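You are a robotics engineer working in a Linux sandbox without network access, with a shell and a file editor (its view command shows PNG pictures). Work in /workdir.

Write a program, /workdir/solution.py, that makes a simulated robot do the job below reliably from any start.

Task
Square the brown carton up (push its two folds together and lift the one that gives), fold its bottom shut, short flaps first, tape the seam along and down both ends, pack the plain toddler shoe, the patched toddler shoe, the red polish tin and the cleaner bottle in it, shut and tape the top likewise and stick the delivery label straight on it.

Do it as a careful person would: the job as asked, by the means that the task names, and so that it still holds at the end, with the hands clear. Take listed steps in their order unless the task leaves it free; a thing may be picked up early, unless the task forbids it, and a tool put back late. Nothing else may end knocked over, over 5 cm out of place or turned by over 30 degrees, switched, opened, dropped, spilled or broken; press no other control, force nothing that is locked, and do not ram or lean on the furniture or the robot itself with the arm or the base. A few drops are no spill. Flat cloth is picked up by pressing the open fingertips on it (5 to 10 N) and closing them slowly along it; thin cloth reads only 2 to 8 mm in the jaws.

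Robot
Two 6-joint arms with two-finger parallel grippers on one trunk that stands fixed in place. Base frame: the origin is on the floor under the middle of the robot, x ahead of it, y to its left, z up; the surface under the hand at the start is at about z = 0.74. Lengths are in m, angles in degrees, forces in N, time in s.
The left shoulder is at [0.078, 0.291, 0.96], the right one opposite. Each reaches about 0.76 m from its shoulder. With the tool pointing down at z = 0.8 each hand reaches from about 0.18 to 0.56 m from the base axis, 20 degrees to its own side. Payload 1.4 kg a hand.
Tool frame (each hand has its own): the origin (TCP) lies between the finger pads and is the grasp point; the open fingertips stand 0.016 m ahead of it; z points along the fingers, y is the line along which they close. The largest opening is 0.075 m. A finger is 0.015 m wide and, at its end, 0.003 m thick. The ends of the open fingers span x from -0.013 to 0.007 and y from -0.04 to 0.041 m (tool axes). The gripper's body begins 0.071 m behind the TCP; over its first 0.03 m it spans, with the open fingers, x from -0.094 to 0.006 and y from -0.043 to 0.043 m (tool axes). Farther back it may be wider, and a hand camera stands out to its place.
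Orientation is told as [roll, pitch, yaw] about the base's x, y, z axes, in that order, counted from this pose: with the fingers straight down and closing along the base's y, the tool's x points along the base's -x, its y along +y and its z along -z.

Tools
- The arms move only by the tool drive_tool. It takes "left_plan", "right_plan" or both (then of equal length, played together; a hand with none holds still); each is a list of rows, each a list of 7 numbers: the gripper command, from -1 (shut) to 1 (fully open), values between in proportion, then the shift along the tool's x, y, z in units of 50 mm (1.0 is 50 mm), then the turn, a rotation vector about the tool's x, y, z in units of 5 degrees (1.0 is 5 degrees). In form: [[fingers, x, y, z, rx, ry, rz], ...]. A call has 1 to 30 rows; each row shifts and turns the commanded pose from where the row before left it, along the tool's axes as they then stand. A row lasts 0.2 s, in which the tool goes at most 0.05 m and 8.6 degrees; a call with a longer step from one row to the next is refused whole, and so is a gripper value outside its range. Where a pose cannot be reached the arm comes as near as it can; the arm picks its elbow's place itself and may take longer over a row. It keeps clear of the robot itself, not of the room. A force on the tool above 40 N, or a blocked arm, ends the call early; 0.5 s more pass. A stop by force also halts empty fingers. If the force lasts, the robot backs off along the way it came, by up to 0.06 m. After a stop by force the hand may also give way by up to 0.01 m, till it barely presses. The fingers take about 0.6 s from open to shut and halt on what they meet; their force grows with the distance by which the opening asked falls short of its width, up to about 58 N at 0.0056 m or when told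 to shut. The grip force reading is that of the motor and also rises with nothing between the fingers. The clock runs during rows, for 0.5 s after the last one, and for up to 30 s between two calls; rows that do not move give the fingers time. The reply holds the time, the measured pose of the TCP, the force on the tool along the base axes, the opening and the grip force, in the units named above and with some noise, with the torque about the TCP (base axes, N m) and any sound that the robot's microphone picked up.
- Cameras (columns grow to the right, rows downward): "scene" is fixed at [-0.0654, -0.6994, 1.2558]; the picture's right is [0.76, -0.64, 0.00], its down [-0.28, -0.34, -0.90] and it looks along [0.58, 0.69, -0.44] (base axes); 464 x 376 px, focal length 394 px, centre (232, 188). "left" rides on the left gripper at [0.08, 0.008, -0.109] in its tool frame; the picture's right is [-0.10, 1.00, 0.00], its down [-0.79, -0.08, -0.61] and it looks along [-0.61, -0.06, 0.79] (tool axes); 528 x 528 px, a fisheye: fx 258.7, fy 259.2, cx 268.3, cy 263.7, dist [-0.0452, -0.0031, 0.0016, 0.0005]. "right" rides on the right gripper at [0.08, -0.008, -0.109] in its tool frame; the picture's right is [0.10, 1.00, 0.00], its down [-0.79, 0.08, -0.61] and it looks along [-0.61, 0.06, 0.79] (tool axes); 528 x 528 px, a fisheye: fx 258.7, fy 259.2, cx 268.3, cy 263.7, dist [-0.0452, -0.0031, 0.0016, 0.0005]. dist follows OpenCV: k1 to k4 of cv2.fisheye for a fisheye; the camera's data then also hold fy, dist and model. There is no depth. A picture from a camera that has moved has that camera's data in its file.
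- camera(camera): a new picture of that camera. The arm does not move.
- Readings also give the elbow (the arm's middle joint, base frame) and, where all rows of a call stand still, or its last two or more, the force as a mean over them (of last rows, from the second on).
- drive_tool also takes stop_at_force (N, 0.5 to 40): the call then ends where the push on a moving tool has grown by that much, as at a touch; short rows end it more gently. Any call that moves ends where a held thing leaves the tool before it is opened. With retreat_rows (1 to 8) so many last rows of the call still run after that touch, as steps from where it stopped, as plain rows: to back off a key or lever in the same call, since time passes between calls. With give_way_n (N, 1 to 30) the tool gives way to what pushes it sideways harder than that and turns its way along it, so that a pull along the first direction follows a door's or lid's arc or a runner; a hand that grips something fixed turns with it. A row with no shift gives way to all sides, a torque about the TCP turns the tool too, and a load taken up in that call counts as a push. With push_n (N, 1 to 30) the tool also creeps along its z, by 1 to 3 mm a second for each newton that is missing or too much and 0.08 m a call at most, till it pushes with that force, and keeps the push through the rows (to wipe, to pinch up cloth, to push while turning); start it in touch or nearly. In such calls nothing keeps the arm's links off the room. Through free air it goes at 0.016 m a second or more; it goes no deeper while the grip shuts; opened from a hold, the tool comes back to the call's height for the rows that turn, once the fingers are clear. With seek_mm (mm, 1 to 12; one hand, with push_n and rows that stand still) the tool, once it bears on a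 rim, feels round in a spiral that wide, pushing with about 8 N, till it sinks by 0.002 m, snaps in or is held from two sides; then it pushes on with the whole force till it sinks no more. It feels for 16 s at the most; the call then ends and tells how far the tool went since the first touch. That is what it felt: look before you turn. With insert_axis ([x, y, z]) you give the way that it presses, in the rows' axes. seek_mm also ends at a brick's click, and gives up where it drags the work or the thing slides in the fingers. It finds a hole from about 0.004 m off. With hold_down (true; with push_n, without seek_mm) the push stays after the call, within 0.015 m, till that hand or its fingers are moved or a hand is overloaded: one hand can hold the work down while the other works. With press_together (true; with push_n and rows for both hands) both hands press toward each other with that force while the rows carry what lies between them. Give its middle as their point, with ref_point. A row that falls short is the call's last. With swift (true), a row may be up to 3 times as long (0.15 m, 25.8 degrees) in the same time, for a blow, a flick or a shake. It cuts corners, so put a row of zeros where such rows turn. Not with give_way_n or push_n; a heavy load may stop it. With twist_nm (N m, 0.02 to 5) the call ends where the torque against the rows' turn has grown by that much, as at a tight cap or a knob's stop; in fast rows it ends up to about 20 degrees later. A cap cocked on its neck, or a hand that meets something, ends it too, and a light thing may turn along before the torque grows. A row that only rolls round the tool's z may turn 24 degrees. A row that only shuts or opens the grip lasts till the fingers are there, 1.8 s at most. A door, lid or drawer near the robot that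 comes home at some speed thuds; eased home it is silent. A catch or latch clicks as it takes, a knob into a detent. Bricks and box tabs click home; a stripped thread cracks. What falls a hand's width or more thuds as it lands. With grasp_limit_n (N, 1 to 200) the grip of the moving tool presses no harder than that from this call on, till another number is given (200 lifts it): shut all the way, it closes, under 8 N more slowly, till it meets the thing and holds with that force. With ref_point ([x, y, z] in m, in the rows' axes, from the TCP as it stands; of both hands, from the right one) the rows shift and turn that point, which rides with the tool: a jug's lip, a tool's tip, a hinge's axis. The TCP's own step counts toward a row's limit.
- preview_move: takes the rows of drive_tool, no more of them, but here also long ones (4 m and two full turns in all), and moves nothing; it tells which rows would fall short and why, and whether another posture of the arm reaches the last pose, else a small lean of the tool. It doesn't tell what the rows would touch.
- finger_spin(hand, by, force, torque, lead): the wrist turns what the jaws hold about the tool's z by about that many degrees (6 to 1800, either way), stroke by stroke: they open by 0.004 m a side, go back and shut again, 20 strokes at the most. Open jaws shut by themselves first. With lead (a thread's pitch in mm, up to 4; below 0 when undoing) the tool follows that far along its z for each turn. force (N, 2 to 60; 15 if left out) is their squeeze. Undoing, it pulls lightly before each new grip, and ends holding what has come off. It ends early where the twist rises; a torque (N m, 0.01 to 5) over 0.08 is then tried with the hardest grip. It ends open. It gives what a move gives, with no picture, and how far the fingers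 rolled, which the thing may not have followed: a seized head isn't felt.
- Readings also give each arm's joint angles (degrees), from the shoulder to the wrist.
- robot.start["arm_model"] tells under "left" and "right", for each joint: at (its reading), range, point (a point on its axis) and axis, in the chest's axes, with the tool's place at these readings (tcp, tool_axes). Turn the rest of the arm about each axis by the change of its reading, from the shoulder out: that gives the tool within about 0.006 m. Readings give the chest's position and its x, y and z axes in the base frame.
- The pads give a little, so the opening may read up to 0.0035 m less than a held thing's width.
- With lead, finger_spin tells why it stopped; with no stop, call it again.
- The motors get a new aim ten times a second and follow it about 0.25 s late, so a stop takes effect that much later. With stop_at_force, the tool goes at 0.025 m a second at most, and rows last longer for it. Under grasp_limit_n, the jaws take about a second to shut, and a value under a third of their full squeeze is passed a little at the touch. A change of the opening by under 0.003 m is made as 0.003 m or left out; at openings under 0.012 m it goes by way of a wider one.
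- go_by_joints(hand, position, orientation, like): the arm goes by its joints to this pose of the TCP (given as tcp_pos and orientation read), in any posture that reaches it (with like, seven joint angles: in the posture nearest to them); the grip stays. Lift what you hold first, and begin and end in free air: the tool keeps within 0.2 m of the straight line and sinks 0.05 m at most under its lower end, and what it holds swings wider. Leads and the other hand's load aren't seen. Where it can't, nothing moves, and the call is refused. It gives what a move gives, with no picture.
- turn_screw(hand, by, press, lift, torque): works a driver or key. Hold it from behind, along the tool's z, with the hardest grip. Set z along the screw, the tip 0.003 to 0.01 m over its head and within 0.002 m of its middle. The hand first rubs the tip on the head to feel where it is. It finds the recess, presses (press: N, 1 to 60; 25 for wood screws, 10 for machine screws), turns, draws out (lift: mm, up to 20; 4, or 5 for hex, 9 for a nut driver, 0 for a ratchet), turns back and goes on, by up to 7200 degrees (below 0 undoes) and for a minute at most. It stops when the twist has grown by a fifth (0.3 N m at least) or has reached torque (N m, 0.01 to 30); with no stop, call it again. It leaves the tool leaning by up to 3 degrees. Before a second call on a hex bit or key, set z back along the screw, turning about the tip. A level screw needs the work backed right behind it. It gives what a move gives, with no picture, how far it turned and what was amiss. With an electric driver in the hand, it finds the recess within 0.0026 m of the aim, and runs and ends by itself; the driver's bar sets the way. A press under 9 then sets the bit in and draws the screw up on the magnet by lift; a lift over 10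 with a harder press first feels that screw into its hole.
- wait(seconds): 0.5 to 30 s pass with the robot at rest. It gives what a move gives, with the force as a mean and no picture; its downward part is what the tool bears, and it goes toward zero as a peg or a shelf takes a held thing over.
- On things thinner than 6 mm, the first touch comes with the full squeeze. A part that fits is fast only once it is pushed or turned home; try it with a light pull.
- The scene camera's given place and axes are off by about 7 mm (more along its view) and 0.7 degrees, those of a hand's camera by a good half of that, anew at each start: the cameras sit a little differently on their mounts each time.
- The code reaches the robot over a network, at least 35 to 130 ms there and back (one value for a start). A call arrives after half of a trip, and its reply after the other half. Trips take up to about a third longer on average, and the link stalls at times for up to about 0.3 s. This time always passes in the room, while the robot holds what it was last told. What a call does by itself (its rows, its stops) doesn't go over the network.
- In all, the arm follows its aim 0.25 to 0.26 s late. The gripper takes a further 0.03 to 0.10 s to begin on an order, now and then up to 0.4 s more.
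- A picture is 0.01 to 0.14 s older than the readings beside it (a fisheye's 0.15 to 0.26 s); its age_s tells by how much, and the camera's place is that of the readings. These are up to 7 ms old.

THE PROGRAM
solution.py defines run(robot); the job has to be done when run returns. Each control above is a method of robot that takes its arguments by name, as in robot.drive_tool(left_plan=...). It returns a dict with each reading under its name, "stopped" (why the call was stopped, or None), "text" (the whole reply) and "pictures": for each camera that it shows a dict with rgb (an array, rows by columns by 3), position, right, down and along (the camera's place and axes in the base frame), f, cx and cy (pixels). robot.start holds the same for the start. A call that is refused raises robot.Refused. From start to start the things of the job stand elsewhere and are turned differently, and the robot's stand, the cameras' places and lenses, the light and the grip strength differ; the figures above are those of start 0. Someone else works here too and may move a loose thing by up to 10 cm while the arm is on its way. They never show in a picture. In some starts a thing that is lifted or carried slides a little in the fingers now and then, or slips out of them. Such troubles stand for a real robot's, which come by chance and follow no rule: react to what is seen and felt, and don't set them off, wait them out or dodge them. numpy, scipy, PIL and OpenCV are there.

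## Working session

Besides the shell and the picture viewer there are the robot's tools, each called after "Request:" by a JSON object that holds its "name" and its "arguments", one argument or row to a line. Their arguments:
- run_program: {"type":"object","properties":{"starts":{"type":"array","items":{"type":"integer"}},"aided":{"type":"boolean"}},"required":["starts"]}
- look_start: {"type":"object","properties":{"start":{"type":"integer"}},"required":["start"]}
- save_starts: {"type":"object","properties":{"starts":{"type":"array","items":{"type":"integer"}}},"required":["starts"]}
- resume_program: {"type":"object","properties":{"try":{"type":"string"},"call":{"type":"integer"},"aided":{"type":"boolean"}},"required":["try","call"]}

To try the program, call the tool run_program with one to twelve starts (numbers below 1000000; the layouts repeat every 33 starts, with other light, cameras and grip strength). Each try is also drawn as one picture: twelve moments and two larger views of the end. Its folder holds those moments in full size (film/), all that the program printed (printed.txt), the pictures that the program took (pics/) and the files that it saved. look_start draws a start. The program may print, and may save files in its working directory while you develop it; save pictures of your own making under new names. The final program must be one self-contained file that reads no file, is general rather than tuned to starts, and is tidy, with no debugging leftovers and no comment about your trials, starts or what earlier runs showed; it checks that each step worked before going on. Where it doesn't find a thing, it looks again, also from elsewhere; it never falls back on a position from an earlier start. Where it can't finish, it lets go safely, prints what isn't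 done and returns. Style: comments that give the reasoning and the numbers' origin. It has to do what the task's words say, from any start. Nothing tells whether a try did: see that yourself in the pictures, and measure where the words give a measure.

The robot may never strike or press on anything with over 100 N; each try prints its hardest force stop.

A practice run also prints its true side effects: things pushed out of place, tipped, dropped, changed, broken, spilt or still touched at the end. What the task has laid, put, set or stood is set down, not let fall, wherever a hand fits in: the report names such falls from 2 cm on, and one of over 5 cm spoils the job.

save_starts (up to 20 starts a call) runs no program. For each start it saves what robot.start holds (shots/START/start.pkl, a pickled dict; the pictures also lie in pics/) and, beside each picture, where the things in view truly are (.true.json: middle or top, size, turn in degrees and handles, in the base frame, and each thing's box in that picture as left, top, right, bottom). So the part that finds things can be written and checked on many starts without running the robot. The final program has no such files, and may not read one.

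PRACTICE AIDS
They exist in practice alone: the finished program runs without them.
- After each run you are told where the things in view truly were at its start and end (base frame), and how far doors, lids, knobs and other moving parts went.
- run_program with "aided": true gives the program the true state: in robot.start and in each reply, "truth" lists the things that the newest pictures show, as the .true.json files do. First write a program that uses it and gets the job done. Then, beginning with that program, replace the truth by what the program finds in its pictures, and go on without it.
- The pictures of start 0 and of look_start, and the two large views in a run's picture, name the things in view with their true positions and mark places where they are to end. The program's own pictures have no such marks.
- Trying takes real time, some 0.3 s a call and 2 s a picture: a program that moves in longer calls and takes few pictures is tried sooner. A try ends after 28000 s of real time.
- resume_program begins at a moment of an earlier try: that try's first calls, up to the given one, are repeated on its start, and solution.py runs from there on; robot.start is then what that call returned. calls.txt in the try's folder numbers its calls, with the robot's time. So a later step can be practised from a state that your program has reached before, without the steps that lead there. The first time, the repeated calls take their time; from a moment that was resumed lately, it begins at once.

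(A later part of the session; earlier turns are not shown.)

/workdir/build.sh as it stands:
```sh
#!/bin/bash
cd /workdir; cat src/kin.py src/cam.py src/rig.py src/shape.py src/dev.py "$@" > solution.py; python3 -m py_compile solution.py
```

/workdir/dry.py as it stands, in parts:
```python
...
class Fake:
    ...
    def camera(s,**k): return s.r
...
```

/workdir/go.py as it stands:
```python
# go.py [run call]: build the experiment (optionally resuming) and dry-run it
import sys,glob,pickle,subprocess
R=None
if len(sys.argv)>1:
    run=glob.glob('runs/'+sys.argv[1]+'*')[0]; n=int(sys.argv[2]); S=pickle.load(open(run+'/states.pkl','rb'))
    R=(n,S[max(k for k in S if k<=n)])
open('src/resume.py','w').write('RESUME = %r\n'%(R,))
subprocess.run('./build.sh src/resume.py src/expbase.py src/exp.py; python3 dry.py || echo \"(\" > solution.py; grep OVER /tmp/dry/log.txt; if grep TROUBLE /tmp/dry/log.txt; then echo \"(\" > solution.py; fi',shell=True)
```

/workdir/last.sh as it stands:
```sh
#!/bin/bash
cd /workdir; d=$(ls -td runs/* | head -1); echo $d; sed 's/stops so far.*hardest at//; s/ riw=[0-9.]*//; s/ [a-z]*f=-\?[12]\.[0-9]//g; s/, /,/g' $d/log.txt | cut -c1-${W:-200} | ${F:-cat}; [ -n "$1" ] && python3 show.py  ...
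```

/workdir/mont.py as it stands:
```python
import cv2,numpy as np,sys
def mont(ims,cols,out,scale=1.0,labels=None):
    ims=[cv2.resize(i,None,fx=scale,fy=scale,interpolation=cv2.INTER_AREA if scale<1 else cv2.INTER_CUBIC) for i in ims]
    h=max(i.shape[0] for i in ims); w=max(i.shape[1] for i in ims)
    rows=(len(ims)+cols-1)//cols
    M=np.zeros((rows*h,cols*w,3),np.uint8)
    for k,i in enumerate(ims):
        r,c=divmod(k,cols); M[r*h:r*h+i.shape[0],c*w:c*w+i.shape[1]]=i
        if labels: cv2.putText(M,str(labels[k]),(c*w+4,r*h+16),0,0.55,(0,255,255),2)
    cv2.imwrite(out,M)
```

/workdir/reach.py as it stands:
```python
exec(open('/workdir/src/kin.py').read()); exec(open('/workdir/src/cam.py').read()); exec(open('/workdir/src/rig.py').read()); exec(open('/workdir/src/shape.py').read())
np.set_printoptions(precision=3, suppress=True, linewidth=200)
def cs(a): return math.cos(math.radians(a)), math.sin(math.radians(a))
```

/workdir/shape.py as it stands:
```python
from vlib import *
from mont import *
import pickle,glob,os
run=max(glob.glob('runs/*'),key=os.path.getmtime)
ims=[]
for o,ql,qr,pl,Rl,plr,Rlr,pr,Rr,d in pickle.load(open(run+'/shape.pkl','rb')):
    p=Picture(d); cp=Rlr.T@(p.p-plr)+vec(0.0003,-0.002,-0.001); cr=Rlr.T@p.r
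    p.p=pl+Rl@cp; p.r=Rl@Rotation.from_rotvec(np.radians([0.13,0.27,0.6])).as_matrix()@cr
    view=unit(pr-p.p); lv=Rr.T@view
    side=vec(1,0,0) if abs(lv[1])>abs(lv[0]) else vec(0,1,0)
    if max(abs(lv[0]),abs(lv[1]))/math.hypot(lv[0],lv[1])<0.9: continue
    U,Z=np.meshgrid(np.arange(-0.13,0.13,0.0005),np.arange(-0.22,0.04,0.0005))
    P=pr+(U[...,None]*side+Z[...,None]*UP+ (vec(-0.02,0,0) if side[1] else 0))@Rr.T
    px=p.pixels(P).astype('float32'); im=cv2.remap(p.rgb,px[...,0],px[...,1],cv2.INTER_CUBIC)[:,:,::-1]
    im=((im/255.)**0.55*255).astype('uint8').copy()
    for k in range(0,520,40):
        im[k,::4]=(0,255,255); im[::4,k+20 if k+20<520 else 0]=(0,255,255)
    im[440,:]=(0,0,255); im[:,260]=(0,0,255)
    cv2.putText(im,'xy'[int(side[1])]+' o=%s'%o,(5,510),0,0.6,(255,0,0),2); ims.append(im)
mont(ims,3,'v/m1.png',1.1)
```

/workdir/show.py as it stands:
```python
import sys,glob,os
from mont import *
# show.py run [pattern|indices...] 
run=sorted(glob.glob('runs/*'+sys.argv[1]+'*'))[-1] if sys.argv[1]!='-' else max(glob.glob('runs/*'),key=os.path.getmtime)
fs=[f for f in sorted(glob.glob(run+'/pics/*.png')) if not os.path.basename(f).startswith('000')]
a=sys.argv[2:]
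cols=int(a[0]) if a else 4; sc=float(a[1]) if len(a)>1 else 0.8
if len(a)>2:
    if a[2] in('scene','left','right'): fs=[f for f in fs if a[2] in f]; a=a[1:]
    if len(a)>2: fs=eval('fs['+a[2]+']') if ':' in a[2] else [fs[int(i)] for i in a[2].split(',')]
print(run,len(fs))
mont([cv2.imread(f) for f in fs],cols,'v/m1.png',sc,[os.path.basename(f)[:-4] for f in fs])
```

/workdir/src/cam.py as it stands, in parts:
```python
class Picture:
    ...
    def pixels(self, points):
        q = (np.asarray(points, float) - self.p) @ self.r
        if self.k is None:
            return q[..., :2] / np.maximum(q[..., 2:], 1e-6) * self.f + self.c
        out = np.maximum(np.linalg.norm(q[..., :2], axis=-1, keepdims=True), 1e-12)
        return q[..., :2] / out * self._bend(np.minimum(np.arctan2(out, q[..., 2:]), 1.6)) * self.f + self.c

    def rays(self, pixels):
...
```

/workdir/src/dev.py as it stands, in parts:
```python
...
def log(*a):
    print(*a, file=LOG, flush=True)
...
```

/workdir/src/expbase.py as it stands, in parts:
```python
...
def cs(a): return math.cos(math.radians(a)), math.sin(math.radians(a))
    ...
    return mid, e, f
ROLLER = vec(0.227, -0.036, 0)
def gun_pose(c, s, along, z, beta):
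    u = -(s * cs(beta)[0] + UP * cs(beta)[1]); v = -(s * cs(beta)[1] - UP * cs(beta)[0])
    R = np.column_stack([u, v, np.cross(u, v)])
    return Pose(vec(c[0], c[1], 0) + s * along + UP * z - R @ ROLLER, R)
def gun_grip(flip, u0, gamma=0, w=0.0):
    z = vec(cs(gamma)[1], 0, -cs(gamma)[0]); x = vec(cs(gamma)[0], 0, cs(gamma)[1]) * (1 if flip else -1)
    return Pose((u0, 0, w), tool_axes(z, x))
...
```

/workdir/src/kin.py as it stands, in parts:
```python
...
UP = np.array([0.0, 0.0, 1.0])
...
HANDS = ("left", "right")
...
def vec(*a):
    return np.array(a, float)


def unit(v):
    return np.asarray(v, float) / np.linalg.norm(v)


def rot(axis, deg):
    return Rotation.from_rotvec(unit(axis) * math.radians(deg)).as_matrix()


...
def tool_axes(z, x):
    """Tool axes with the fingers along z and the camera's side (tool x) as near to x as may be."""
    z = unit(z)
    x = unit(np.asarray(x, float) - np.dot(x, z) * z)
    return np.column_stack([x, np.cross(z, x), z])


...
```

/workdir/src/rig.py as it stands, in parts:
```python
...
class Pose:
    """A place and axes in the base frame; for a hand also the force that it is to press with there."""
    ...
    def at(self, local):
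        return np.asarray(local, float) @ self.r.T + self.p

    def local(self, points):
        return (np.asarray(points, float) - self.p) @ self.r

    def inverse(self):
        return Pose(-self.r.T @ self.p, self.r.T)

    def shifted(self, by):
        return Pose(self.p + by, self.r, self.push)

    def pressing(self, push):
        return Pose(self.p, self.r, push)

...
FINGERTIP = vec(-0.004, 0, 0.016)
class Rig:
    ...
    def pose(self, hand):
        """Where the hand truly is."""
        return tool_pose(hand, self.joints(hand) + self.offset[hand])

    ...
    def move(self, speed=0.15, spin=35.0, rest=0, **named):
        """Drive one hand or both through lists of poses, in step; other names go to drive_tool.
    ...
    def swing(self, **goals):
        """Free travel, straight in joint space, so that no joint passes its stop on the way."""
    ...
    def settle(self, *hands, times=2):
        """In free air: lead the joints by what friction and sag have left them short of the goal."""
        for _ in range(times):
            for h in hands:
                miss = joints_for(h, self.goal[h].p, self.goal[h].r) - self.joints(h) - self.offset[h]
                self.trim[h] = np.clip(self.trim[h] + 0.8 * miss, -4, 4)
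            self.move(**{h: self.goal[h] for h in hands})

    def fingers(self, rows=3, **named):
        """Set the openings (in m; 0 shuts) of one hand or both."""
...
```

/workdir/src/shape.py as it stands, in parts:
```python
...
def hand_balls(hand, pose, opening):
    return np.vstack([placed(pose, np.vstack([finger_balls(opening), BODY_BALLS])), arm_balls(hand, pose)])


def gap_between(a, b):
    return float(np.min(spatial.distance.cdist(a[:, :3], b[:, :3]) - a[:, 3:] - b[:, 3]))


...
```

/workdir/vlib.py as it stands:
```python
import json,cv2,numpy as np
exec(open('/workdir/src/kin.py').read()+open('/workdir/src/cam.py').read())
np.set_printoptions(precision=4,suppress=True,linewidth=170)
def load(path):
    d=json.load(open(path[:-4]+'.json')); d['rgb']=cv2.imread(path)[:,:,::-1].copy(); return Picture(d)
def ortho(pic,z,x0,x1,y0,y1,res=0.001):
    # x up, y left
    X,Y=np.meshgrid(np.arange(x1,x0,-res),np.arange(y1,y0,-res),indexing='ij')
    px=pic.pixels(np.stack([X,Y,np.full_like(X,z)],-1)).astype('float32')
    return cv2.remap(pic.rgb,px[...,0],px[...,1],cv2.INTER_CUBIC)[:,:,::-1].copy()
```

View /workdir/v/m1.png

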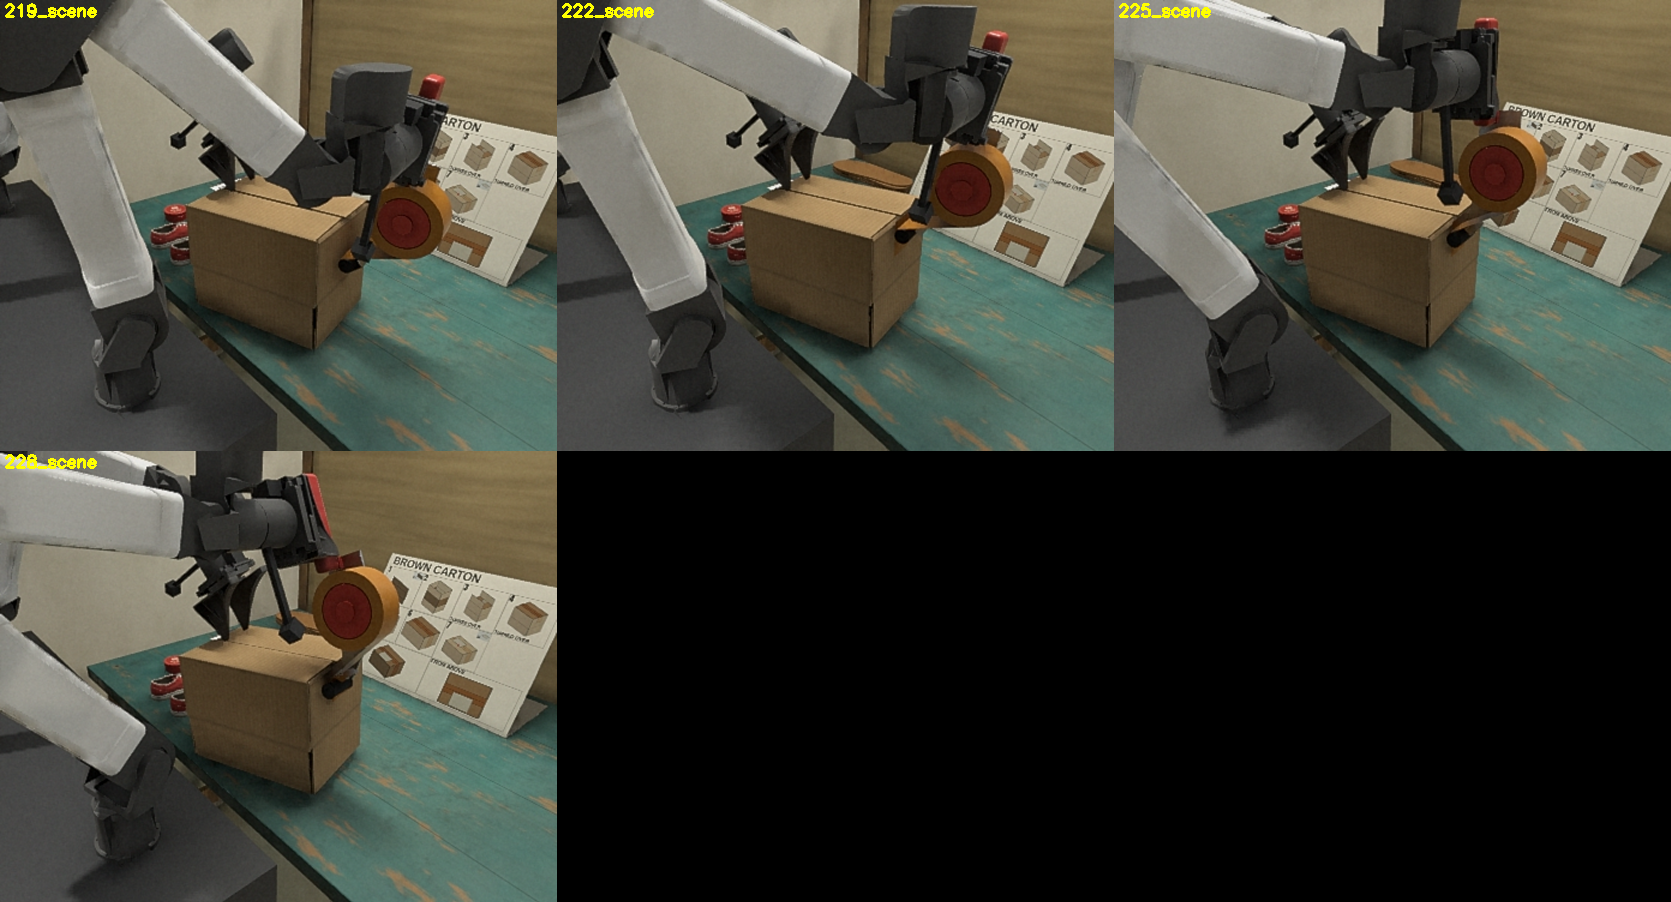

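```bash
cd /workdir; cat > zoom.py <<'E'
import sys,glob,os
from mont import *
# zoom.py x0 y0 x1 y1 scale cols cam slice [run]
x0,y0,x1,y1=map(int,sys.argv[1:5]); sc=float(sys.argv[5]); cols=int(sys.argv[6])
run=max(glob.glob('runs/*'),key=os.path.getmtime) if len(sys.argv)<10 else glob.glob('runs/'+sys.argv[9]+'*')[0]
fs=[f for f in sorted(glob.glob(run+'/pics/*'+sys.argv[7]+'.png')) if not os.path.basename(f).startswith('000')]
fs=eval('fs['+sys.argv[8]+']') if ':' in sys.argv[8] else [fs[int(i)] for i in sys.argv[8].split(',')]
ims=[cv2.resize(cv2.imread(f)[y0:y1,x0:x1],None,fx=sc,fy=sc,interpolation=cv2.INTER_CUBIC) for f in fs]
mont([cv2.convertScaleAbs(i,alpha=1.5) for i in ims],cols,'v/m1.png',1,[os.path.basename(f)[:-4] for f in fs])
E
python3 zoom.py 230 140 360 290 3.2 4 scene :
```

```text
(no output)
```

View /workdir/v/m1.png

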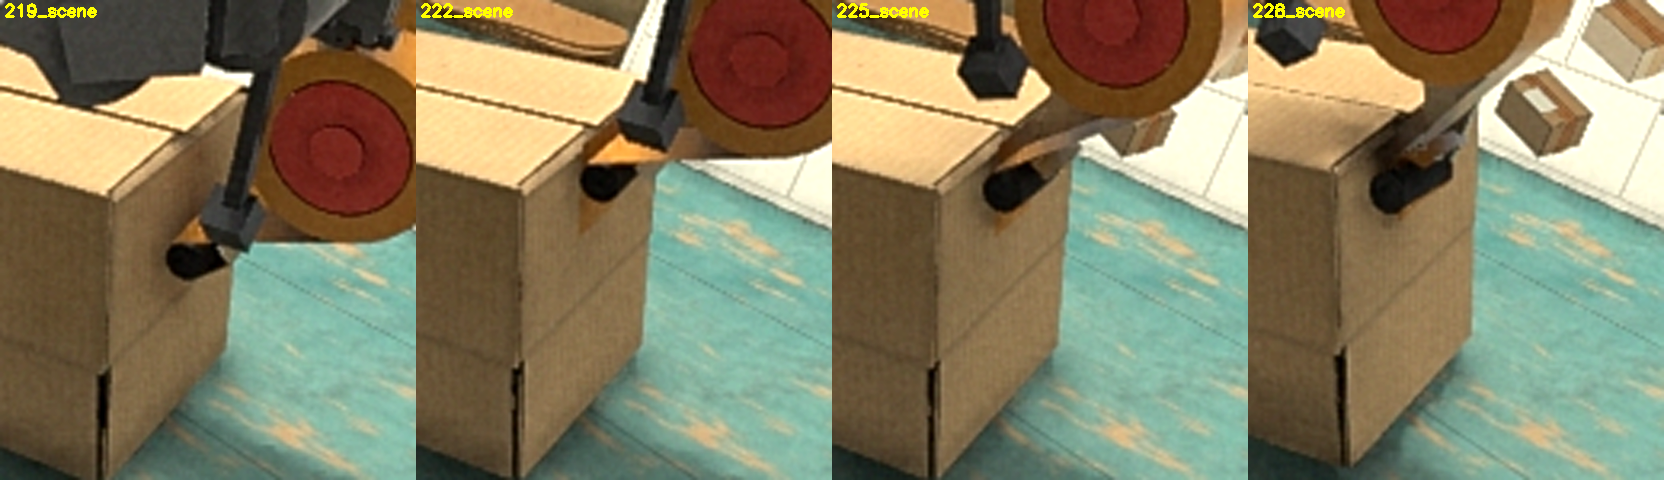

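```bash
cd /workdir
cat > o2.py <<'E'
exec(open('reach.py').read())
from vlib import load
import pickle
S=pickle.load(open('runs/040_start0/states.pkl','rb'))
for n,f,rp,cp in ((177,'219',(187,260),(110,195)),(180,'222',(601-416,183),(521-416,189)),(183,'225',(1003-832,191),(936-832,189))):
    t=pickle.loads(S[n])['_truth']; G=t['red tape gun']; P=load('runs/040_start0/pics/%s_scene.png'%f)
    fl=t['front bottom flap']; e=-vec(*fl['axis']); piv=vec(*fl['pivot']); e=unit(e); g=unit(np.cross(UP,e))
    corner=piv+0.122*e-0.003*g+0.001*UP
    px=lambda p: vec(230+(p[0]+.5)/3.2-.5,140+(p[1]+.5)/3.2-.5)
    off=P.pixels(corner)-px(cp); d=P.rays(px(rp)+off)
    H=vec(*G['handles'][0]); C=vec(*G['centre'])
    for half in (0.028,):
        k=(np.dot(C-P.p,g)-half)/np.dot(d,g); X=P.p+k*d+half*g
        b=math.atan2(0.017,0.0935); m=unit(C-H); u=rot(g,math.degrees(b))@m; u2=rot(g,-math.degrees(b))@m
        print(n,off,'X',X,'C',C,'H',H,np.linalg.norm(C-H))
        for uu in (u,u2): print('    ',uu, np.dot(X-H,uu), np.dot(X-H,np.cross(g,uu)))
E
python3 o2.py
```

```text
177 [2.8162 6.6076] X [ 0.438  -0.2934  0.8764] C [ 0.46  -0.363  1.007] H [ 0.459 -0.363  1.102] 0.09500526301210917
     [-0.0434  0.1706 -0.9844] 0.2348527182227945 0.03193705235951368
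     [ 0.0644 -0.1705 -0.9832] 0.2085809143865093 0.11255786874005468
180 [2.2872 6.3496] X [ 0.436  -0.2882  0.9251] C [ 0.459 -0.361  1.057] H [ 0.46  -0.361  1.152] 0.09500526301210893
     [-0.0644  0.1705 -0.9832] 0.23701946885116354 0.034124287709345766
     [ 0.0434 -0.1706 -0.9844] 0.20983908613152188 0.11536781724868343
183 [2.5997 6.3496] X [ 0.4283 -0.2858  0.9219] C [ 0.44  -0.323  1.072] H [ 0.437 -0.295  1.163] 0.09525754563287885
     [-0.0214 -0.1265 -0.9917] 0.23816295393714879 0.038801512128159195
     [ 0.0815 -0.4524 -0.8881] 0.2092832440553206 0.1200368922218958
```

```bash
cd /workdir; sed -i 's/ROLLER = vec(0.227, -0.036, 0)/ROLLER = vec(0.235, -0.035, 0)/' src/expbase.py; cat >> src/expbase.py <<'E'
def box_now(spy):
    c = spy.truth["brown carton"]; s = -vec(*cs(c["yaw"]), 0)
    a, b = spy.truth["left wall"]["centre"], spy.truth["right wall"]["centre"]
    return vec(*c["centre"][:2], 0) + 0.0865*np.cross(s, UP), s
def gaps(rig):
    log("   gap", round(gap_between(*[hand_balls(h, rig.goal[h], 0.06) for h in HANDS]), 3))
E
cat > src/exp.py <<'E'
def exp(spy, rig):
    c, s = box_now(spy); top = 0.939; r = 0.0125
    R = tool_axes(-UP*cs(40)[0]-s*cs(40)[1], s)
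    P = lambda al, dz, N=0: Pose(c+al*s+(top+dz)*UP-R@vec(0.001,0,0.016), R).pressing(-N*UP)
    rig.fingers(left=0.062)
    rig.swing(left=P(0.01, 0.075)); rig.settle("left", times=1)
    rig.move(speed=0.04, rest=2, left=[P(0.01, 0.05), P(0.01, 0.025, 7), P(0.01, 0.0, 13)])
    rig.move(speed=0.03, rest=2, left=P(0.01, -0.001, 16))
    g = gun_grip(1, 0.035, w=0.0); t = spy.truth["red tape gun"]; rig.point["right"] = g.local(ROLLER)
    d = vec(*t["handles"][0]) - (rig.pose("right") @ g.inverse()).p; d = np.clip(d, -0.02, 0.02); log("d", d)
    c, s = box_now(spy)
    def T(al, z, beta, push=(0,0)): return (gun_pose(c, s, al, top+z, beta) @ g).shifted(-d).pressing(push[0]*s-push[1]*UP)
    def go(*a, **k):
        rig.move(speed=0.03, rest=2, right=T(*a), **k); log("   ", np.round(a[:3],3), a[3:], spy.now.get("red tape gun",{}).get("centre"))
    rig.move(right=T(-0.155,-0.055,100))
    go(-0.124-r,-0.055,100); go(-0.124-r,-0.055,100,(4,0))
    go(-0.124-r,-0.02,100,(4,2)); go(-0.124-r,0.008,100,(3,-2)); spy.camera(camera="scene")
    go(-0.124-r*.7,r+0.003,97,(3,0)); go(-0.118,r+0.001,92,(3,2)); gaps(rig)
    go(-0.10,r,88,(3,8)); gaps(rig); spy.camera(camera="scene")
    rig.move(speed=0.04, rest=3, left=[P(0.01, 0.0, 8), P(0.01, 0.005, 0), P(0.03, 0.04, 0)])
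    spy.camera(camera="scene"); spy.camera(camera="left")
E
python3 go.py 039 165; grep gap /tmp/dry/log.txt
```

```text
dry ok 14
   gap 0.122
   gap 0.098
```

Request:
{"name": "resume_program", "arguments": {
  "try": "runs/039_start0",
  "call": 165,
  "aided": true
}}

```text
start 0: the program ran to its end; ended at 395 s after 18 calls; force stops 0; side effects: parcel gun is still touched; picture: runs/041_start0/film.png
truly, at the start (base frame, m): plain toddler shoe middle [0.385, 0.166, 0.761], turned -88.0 degrees; brown carton inside top [0.426, -0.129, 0.828], turned -95.0 degrees; patched toddler shoe middle [0.385, 0.074, 0.761], turned -91.0 degrees; red polish tin middle [0.431, 0.267, 0.752], turned 167.0 degrees; cleaner bottle middle [0.687, 0.007, 0.784], turned 69.0 degrees; delivery label middle [0.565, 0.185, 0.815], turned -90.0 degrees; brown carton left bottom flap middle [0.384, -0.089, 0.749], turned to 0.0 degrees (shut 90.0, open 0.0); brown carton front bottom flap middle [0.377, -0.124, 0.742], turned to 0.0 degrees (shut 90.0, open 0.0); brown carton left wall middle [0.479, -0.098, 0.749], turned to 2.0 degrees (shut 90.0, open 0.0); brown carton back bottom flap middle [0.361, -0.293, 0.752], turned to 0.0 degrees (shut 90.0, open 0.0); brown carton right bottom flap middle [0.362, -0.328, 0.745], turned to -0.0 degrees (shut 90.0, open 0.0); label feeder middle [0.591, 0.185, 0.777], turned -90.0 degrees; brown carton back wall middle [0.459, -0.302, 0.752], turned to 178.0 degrees (shut 90.0, open 0.0); brown carton left top flap middle [0.573, -0.107, 0.749], turned to 0.0 degrees (shut 90.0, open 0.0); brown carton right wall middle [0.456, -0.337, 0.745], turned to 2.0 degrees (shut 90.0, open 0.0); brown carton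 front top flap middle [0.574, -0.142, 0.742], turned to 0.0 degrees (shut 90.0, open 0.0)
truly, at the end (base frame, m): brown carton middle [0.32, -0.182, 0.881], turned -73.0 degrees; plain toddler shoe middle [0.385, 0.166, 0.761], turned -88.0 degrees; brown carton inside top [0.403, -0.157, 0.931], turned -73.0 degrees; patched toddler shoe middle [0.385, 0.074, 0.761], turned -91.0 degrees; red polish tin middle [0.431, 0.267, 0.752], turned 167.0 degrees; cleaner bottle middle [0.687, 0.007, 0.784], turned 69.0 degrees; delivery label middle [0.565, 0.185, 0.815], turned -90.0 degrees; red tape gun middle [0.438, -0.286, 1.09], turned 135.0 degrees; brown carton back bottom flap middle [0.447, -0.151, 0.937], turned to 90.7 degrees (shut 90.0, open 0.0); brown carton left bottom flap middle [0.379, -0.084, 0.92], turned to 107.6 degrees (shut 90.0, open 0.0); brown carton front bottom flap middle [0.361, -0.17, 0.937], turned to 90.6 degrees (shut 90.0, open 0.0); brown carton left wall middle [0.369, -0.044, 0.881], turned to 87.6 degrees (shut 90.0, open 0.0); brown carton right bottom flap middle [0.429, -0.237, 0.92], turned to 107.3 degrees (shut 90.0, open 0.0); brown carton back wall middle [0.488, -0.138, 0.881], turned to 92.4 degrees (shut 90.0, open 0.0); brown carton right wall middle [0.44, -0.277, 0.881], turned to 87.6 degrees (shut 90.0, open 0.0); brown carton left top flap middle [0.369, -0.045, 0.787], turned to 1.2 degrees (shut 90.0, open 0.0)
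truly, parts that move: brown carton left bottom flap turns from 90 (shut) to 0 (open) degrees: 0 at the start, 0 to 109 on the way, 107.6 at the end; brown carton front bottom flap turns from 90 (shut) to 0 (open) degrees: 0 at the start, 0 to 90.7 on the way, 90.6 at the end; brown carton left wall turns from 90 (shut) to 0 (open) degrees: 2 at the start, 2 to 87.6 on the way, 87.6 at the end; brown carton back bottom flap turns from 90 (shut) to 0 (open) degrees: 0 at the start, 0 to 90.7 on the way, 90.7 at the end; brown carton right bottom flap turns from 90 (shut) to 0 (open) degrees: -0 at the start, -0 to 109.1 on the way, 107.3 at the end; brown carton back wall turns from 90 (shut) to 0 (open) degrees: 178 at the start, 92.4 to 178 on the way, 92.4 at the end; brown carton left top flap turns from 90 (shut) to 0 (open) degrees: 0 at the start, 0 to 1.2 on the way, 1.2 at the end; brown carton right wall turns from 90 (shut) to 0 (open) degrees: 2 at the start, 2 to 87.6 on the way, 87.6 at the end
```

```bash
cd /workdir; sed -i 's/ riw=\[0-9.\]\*\/\/;/ riw=[0-9.]*\/\/; s\/ [lr][ei]bf=1[01][0-9.]*\/\/g; s\/ lew=8[7-9][0-9.]*\/\/;/' last.sh; ./last.sh; python3 zoom.py 130 60 380 300 2.2 3 scene -3:
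```

```text
runs/041_start0
#166 t368 L[0.421,-0.018,1.055] F[-2,1,-1] o62 e[0,0,0]  babf=43.2 frbf=47.8 C[0.323,-0.182,0.881] y-73 t90
#167 t371 L[0.404,-0.137,1.034] F[-5,6,-4] o62 e[-1,2,2]  babf=43.2 frbf=47.8 C[0.323,-0.182,0.881] y-73 t90
#168 t372 L[0.404,-0.139,1.033] F[1,0,-1] o62 e[-1,2,3]  babf=43.2 frbf=47.8 C[0.323,-0.182,0.881] y-73 t90
#169 t375 L[0.405,-0.138,0.959] F[3,-2,12] o62 e[14,-20,21]  babf=89.5 frbf=90.7 C[0.32,-0.182,0.881] y-73 t90
#170 t376 L[0.406,-0.138,0.958] F[-1,2,10] o62 e[18,-25,25]  babf=89.8 frbf=90.7 C[0.32,-0.182,0.881] y-73 t90
d [0.0073 0.002  0.0112]
#171 t377 R[0.458,-0.369,1.072] F[3,-1,-4] o22 e[-4,-1,-14]  babf=89.8 frbf=90.7 C[0.32,-0.182,0.881] y-73 t90
#172 t379 R[0.453,-0.353,1.074] F[3,-2,-3] o22 e[-4,-3,-14]  babf=89.8 frbf=90.7 C[0.32,-0.182,0.881] y-73 t90
    [ -0.136  -0.055 100.   ] () [0.463,-0.362,1.015]
#173 t380 R[0.453,-0.352,1.073] F[2,-6,-5] o22 e[1,-13,-6] heard: rip  babf=89.9 frbf=90.7 C[0.32,-0.182,0.881] y-73 t90
    [ -0.136  -0.055 100.   ] ((4,0),) [0.464,-0.362,1.014]
#174 t383 R[0.454,-0.353,1.102] F[2,-5,-6] o22 e[3,-15,-7] heard: rip  babf=89.9 frbf=90.7 C[0.32,-0.182,0.881] y-73 t90
    [ -0.136  -0.02  100.   ] ((4,2),) [0.463,-0.364,1.043]
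#175 t384 R[0.451,-0.344,1.137] F[2,-1,-3] o22 e[-2,-4,-12]  babf=90 frbf=90.7 C[0.32,-0.182,0.881] y-73 t90
    [ -0.136   0.008 100.   ] ((3,-2),) [0.461,-0.35,1.077]
#176 cam scene  babf=90 frbf=90.7 C[0.32,-0.182,0.881] y-73 t90
#177 t386 R[0.447,-0.329,1.142] F[1,-1,-6] o22 e[-2,-1,-14]  babf=90 frbf=90.7 C[0.32,-0.182,0.881] y-73 t90
    [-0.133  0.016 97.   ] ((3,0),) [0.456,-0.336,1.082]
#178 t388 R[0.436,-0.299,1.144] F[3,-2,-2] o22 e[-3,-1,-11]  babf=90.3 frbf=90.7 C[0.32,-0.182,0.881] y-73 t90
    [-0.118  0.014 92.   ] ((3,2),) [0.446,-0.311,1.085]
   gap 0.117
#179 t390 R[0.427,-0.27,1.146] F[1,-2,4] o22 e[1,-3,11] heard: snap,rip  babf=90.7 frbf=90.7 C[0.32,-0.182,0.881] y-73 t90
    [-0.1    0.012 88.   ] ((3,8),) [0.438,-0.286,1.09]
   gap 0.092
#180 cam scene  babf=90.7 frbf=90.7 C[0.32,-0.182,0.881] y-73 t90
#181 t394 L[0.399,-0.123,0.994] F[0,0,-2] o62 e[1,0,-2]  babf=90.7 frbf=90.6 C[0.32,-0.182,0.881] y-73 t90
#182 cam scene  babf=90.7 frbf=90.6 C[0.32,-0.182,0.881] y-73 t90
#183 cam left  babf=90.7 frbf=90.6 C[0.32,-0.182,0.881] y-73 t90
```

View /workdir/v/m1.png

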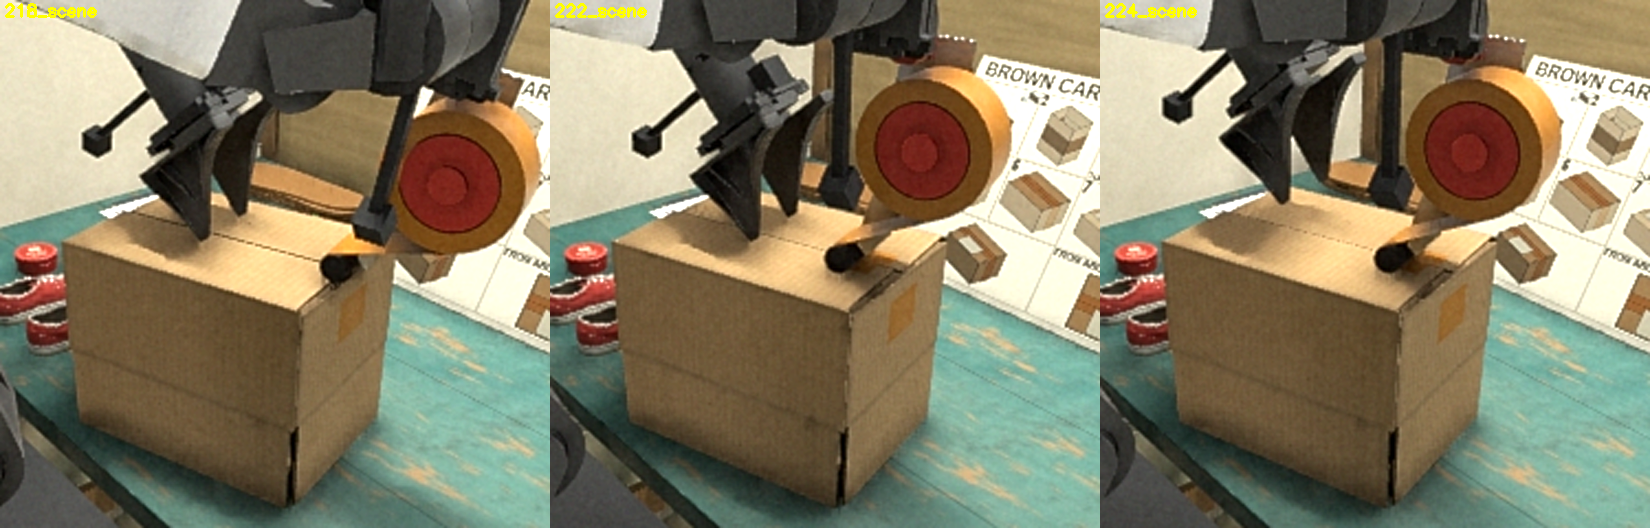

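```bash
cd /workdir
cat > src/exp.py <<'E'
def exp(spy, rig):
    c, s = box_now(spy); top = 0.939; r = 0.0125; f = np.cross(UP, s)
    R = tool_axes(-UP*cs(40)[0]-s*cs(40)[1], s)
    P = lambda al, dz, N=0: Pose(c+al*s+(top+dz)*UP-R@vec(0.001,0,0.016), R).pressing(-N*UP)
    g = gun_grip(1, 0.035, w=0.0); d = vec(0.0073,0.002,0.0112)
    def T(al, z, beta, push=(0,0)): return (gun_pose(c, s, al, top+z, beta) @ g).shifted(-d).pressing(push[0]*s-push[1]*UP)
    def go(*a, **k):
        rig.move(speed=0.025, spin=15, right=T(*a), **k); x = (rig.pose("right") @ g.inverse()).at(ROLLER)+d-c
        log("   ", np.round(a[:3],3), np.round(a[3:],1), "roller", np.round(1000*vec(x@s, x@f, x[2]-top)))
    def corner(phi, end):
        n = vec(-cs(phi)[0], cs(phi)[1]); t = vec(n[1], -n[0]); p = vec(0.122*end, -0.002) + (r+0.002)*n; F = -4.5*n + 2*t
        return p[0], p[1], np.interp(phi, [0,90,180], [100,92,48] if end<0 else [100,58,48]), (F[0], -F[1])
    go(-0.124-r,-0.035,100,(4.5,-2)); go(-0.124-r,-0.02,100,(4.5,-2))
    for phi in (0,20,40,60,90): go(*corner(phi, -1))
    go(-0.10,r,88,(2,7)); spy.camera(camera="scene")
    rig.move(speed=0.06, left=[P(0.01, 0.0, 8), P(0.01, 0.005, 0), P(0.03, 0.03, 0), P(0.17, 0.03, 0)])
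    RB = tool_axes(-s*cs(25)[0]-UP*cs(25)[1]-0.3*f, -UP)
    B = lambda out: Pose(c+(0.124+out)*s+0.05*f+(top-0.075)*UP-RB@FINGERTIP, RB)
    rig.fingers(left=0); rig.swing(left=B(0.04)); rig.move(speed=0.04, left=B(0.0))
    for al, beta in ((-0.05,80),(0,72),(0.05,65),(0.09,60)): go(al,r,beta,(2,7)); gaps(rig)
    spy.camera(camera="scene")
    for phi in (90,110,130,150,180): go(*corner(phi, 1)); gaps(rig)
    spy.camera(camera="scene"); spy.camera(camera="left")
E
python3 go.py 041 173; grep gap /tmp/dry/log.txt | tr '\n' ' '
```

```text
dry ok 21
   gap 0.2    gap 0.144    gap 0.093    gap 0.053    gap 0.038    gap 0.032    gap 0.025    gap 0.018    gap 0.008 
```

```bash
cd /workdir; ls; wc -l src/*.py; cat src/exp.py
```

```text
__pycache__
ba0.py
ba1.py
ba2.py
build.sh
dry.py
dumptrue.py
fitk.py
go.py
last.sh
mont.py
o1.py
o2.py
pics
reach.py
runs
shape.py
shots
show.py
solution.py
src
start0
t1.py
t2.py
t3.py
v
vlib.py
zoom.py
   37 src/cam.py
   61 src/dev.py
   23 src/exp.py
  116 src/expbase.py
  119 src/kin.py
   41 src/probe1.py
   28 src/probe2.py
   23 src/probe3.py
   21 src/probe_base.py
    1 src/resume.py
  187 src/rig.py
   48 src/shape.py
  705 total
def exp(spy, rig):
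    c, s = box_now(spy); top = 0.939; r = 0.0125; f = np.cross(UP, s)
    R = tool_axes(-UP*cs(40)[0]-s*cs(40)[1], s)
    P = lambda al, dz, N=0: Pose(c+al*s+(top+dz)*UP-R@vec(0.001,0,0.016), R).pressing(-N*UP)
    g = gun_grip(1, 0.035, w=0.0); d = vec(0.0073,0.002,0.0112)
    def T(al, z, beta, push=(0,0)): return (gun_pose(c, s, al, top+z, beta) @ g).shifted(-d).pressing(push[0]*s-push[1]*UP)
    def go(*a, **k):
        rig.move(speed=0.025, spin=15, right=T(*a), **k); x = (rig.pose("right") @ g.inverse()).at(ROLLER)+d-c
        log("   ", np.round(a[:3],3), np.round(a[3:],1), "roller", np.round(1000*vec(x@s, x@f, x[2]-top)))
    def corner(phi, end):
        n = vec(-cs(phi)[0], cs(phi)[1]); t = vec(n[1], -n[0]); p = vec(0.122*end, -0.002) + (r+0.002)*n; F = -4.5*n + 2*t
        return p[0], p[1], np.interp(phi, [0,90,180], [100,92,48] if end<0 else [100,58,48]), (F[0], -F[1])
    go(-0.124-r,-0.035,100,(4.5,-2)); go(-0.124-r,-0.02,100,(4.5,-2))
    for phi in (0,20,40,60,90): go(*corner(phi, -1))
    go(-0.10,r,88,(2,7)); spy.camera(camera="scene")
    rig.move(speed=0.06, left=[P(0.01, 0.0, 8), P(0.01, 0.005, 0), P(0.03, 0.03, 0), P(0.17, 0.03, 0)])
    RB = tool_axes(-s*cs(25)[0]-UP*cs(25)[1]-0.3*f, -UP)
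    B = lambda out: Pose(c+(0.124+out)*s+0.05*f+(top-0.075)*UP-RB@FINGERTIP, RB)
    rig.fingers(left=0); rig.swing(left=B(0.04)); rig.move(speed=0.04, left=B(0.0))
    for al, beta in ((-0.05,80),(0,72),(0.05,65),(0.09,60)): go(al,r,beta,(2,7)); gaps(rig)
    spy.camera(camera="scene")
    for phi in (90,110,130,150,180): go(*corner(phi, 1)); gaps(rig)
    spy.camera(camera="scene"); spy.camera(camera="left")
```

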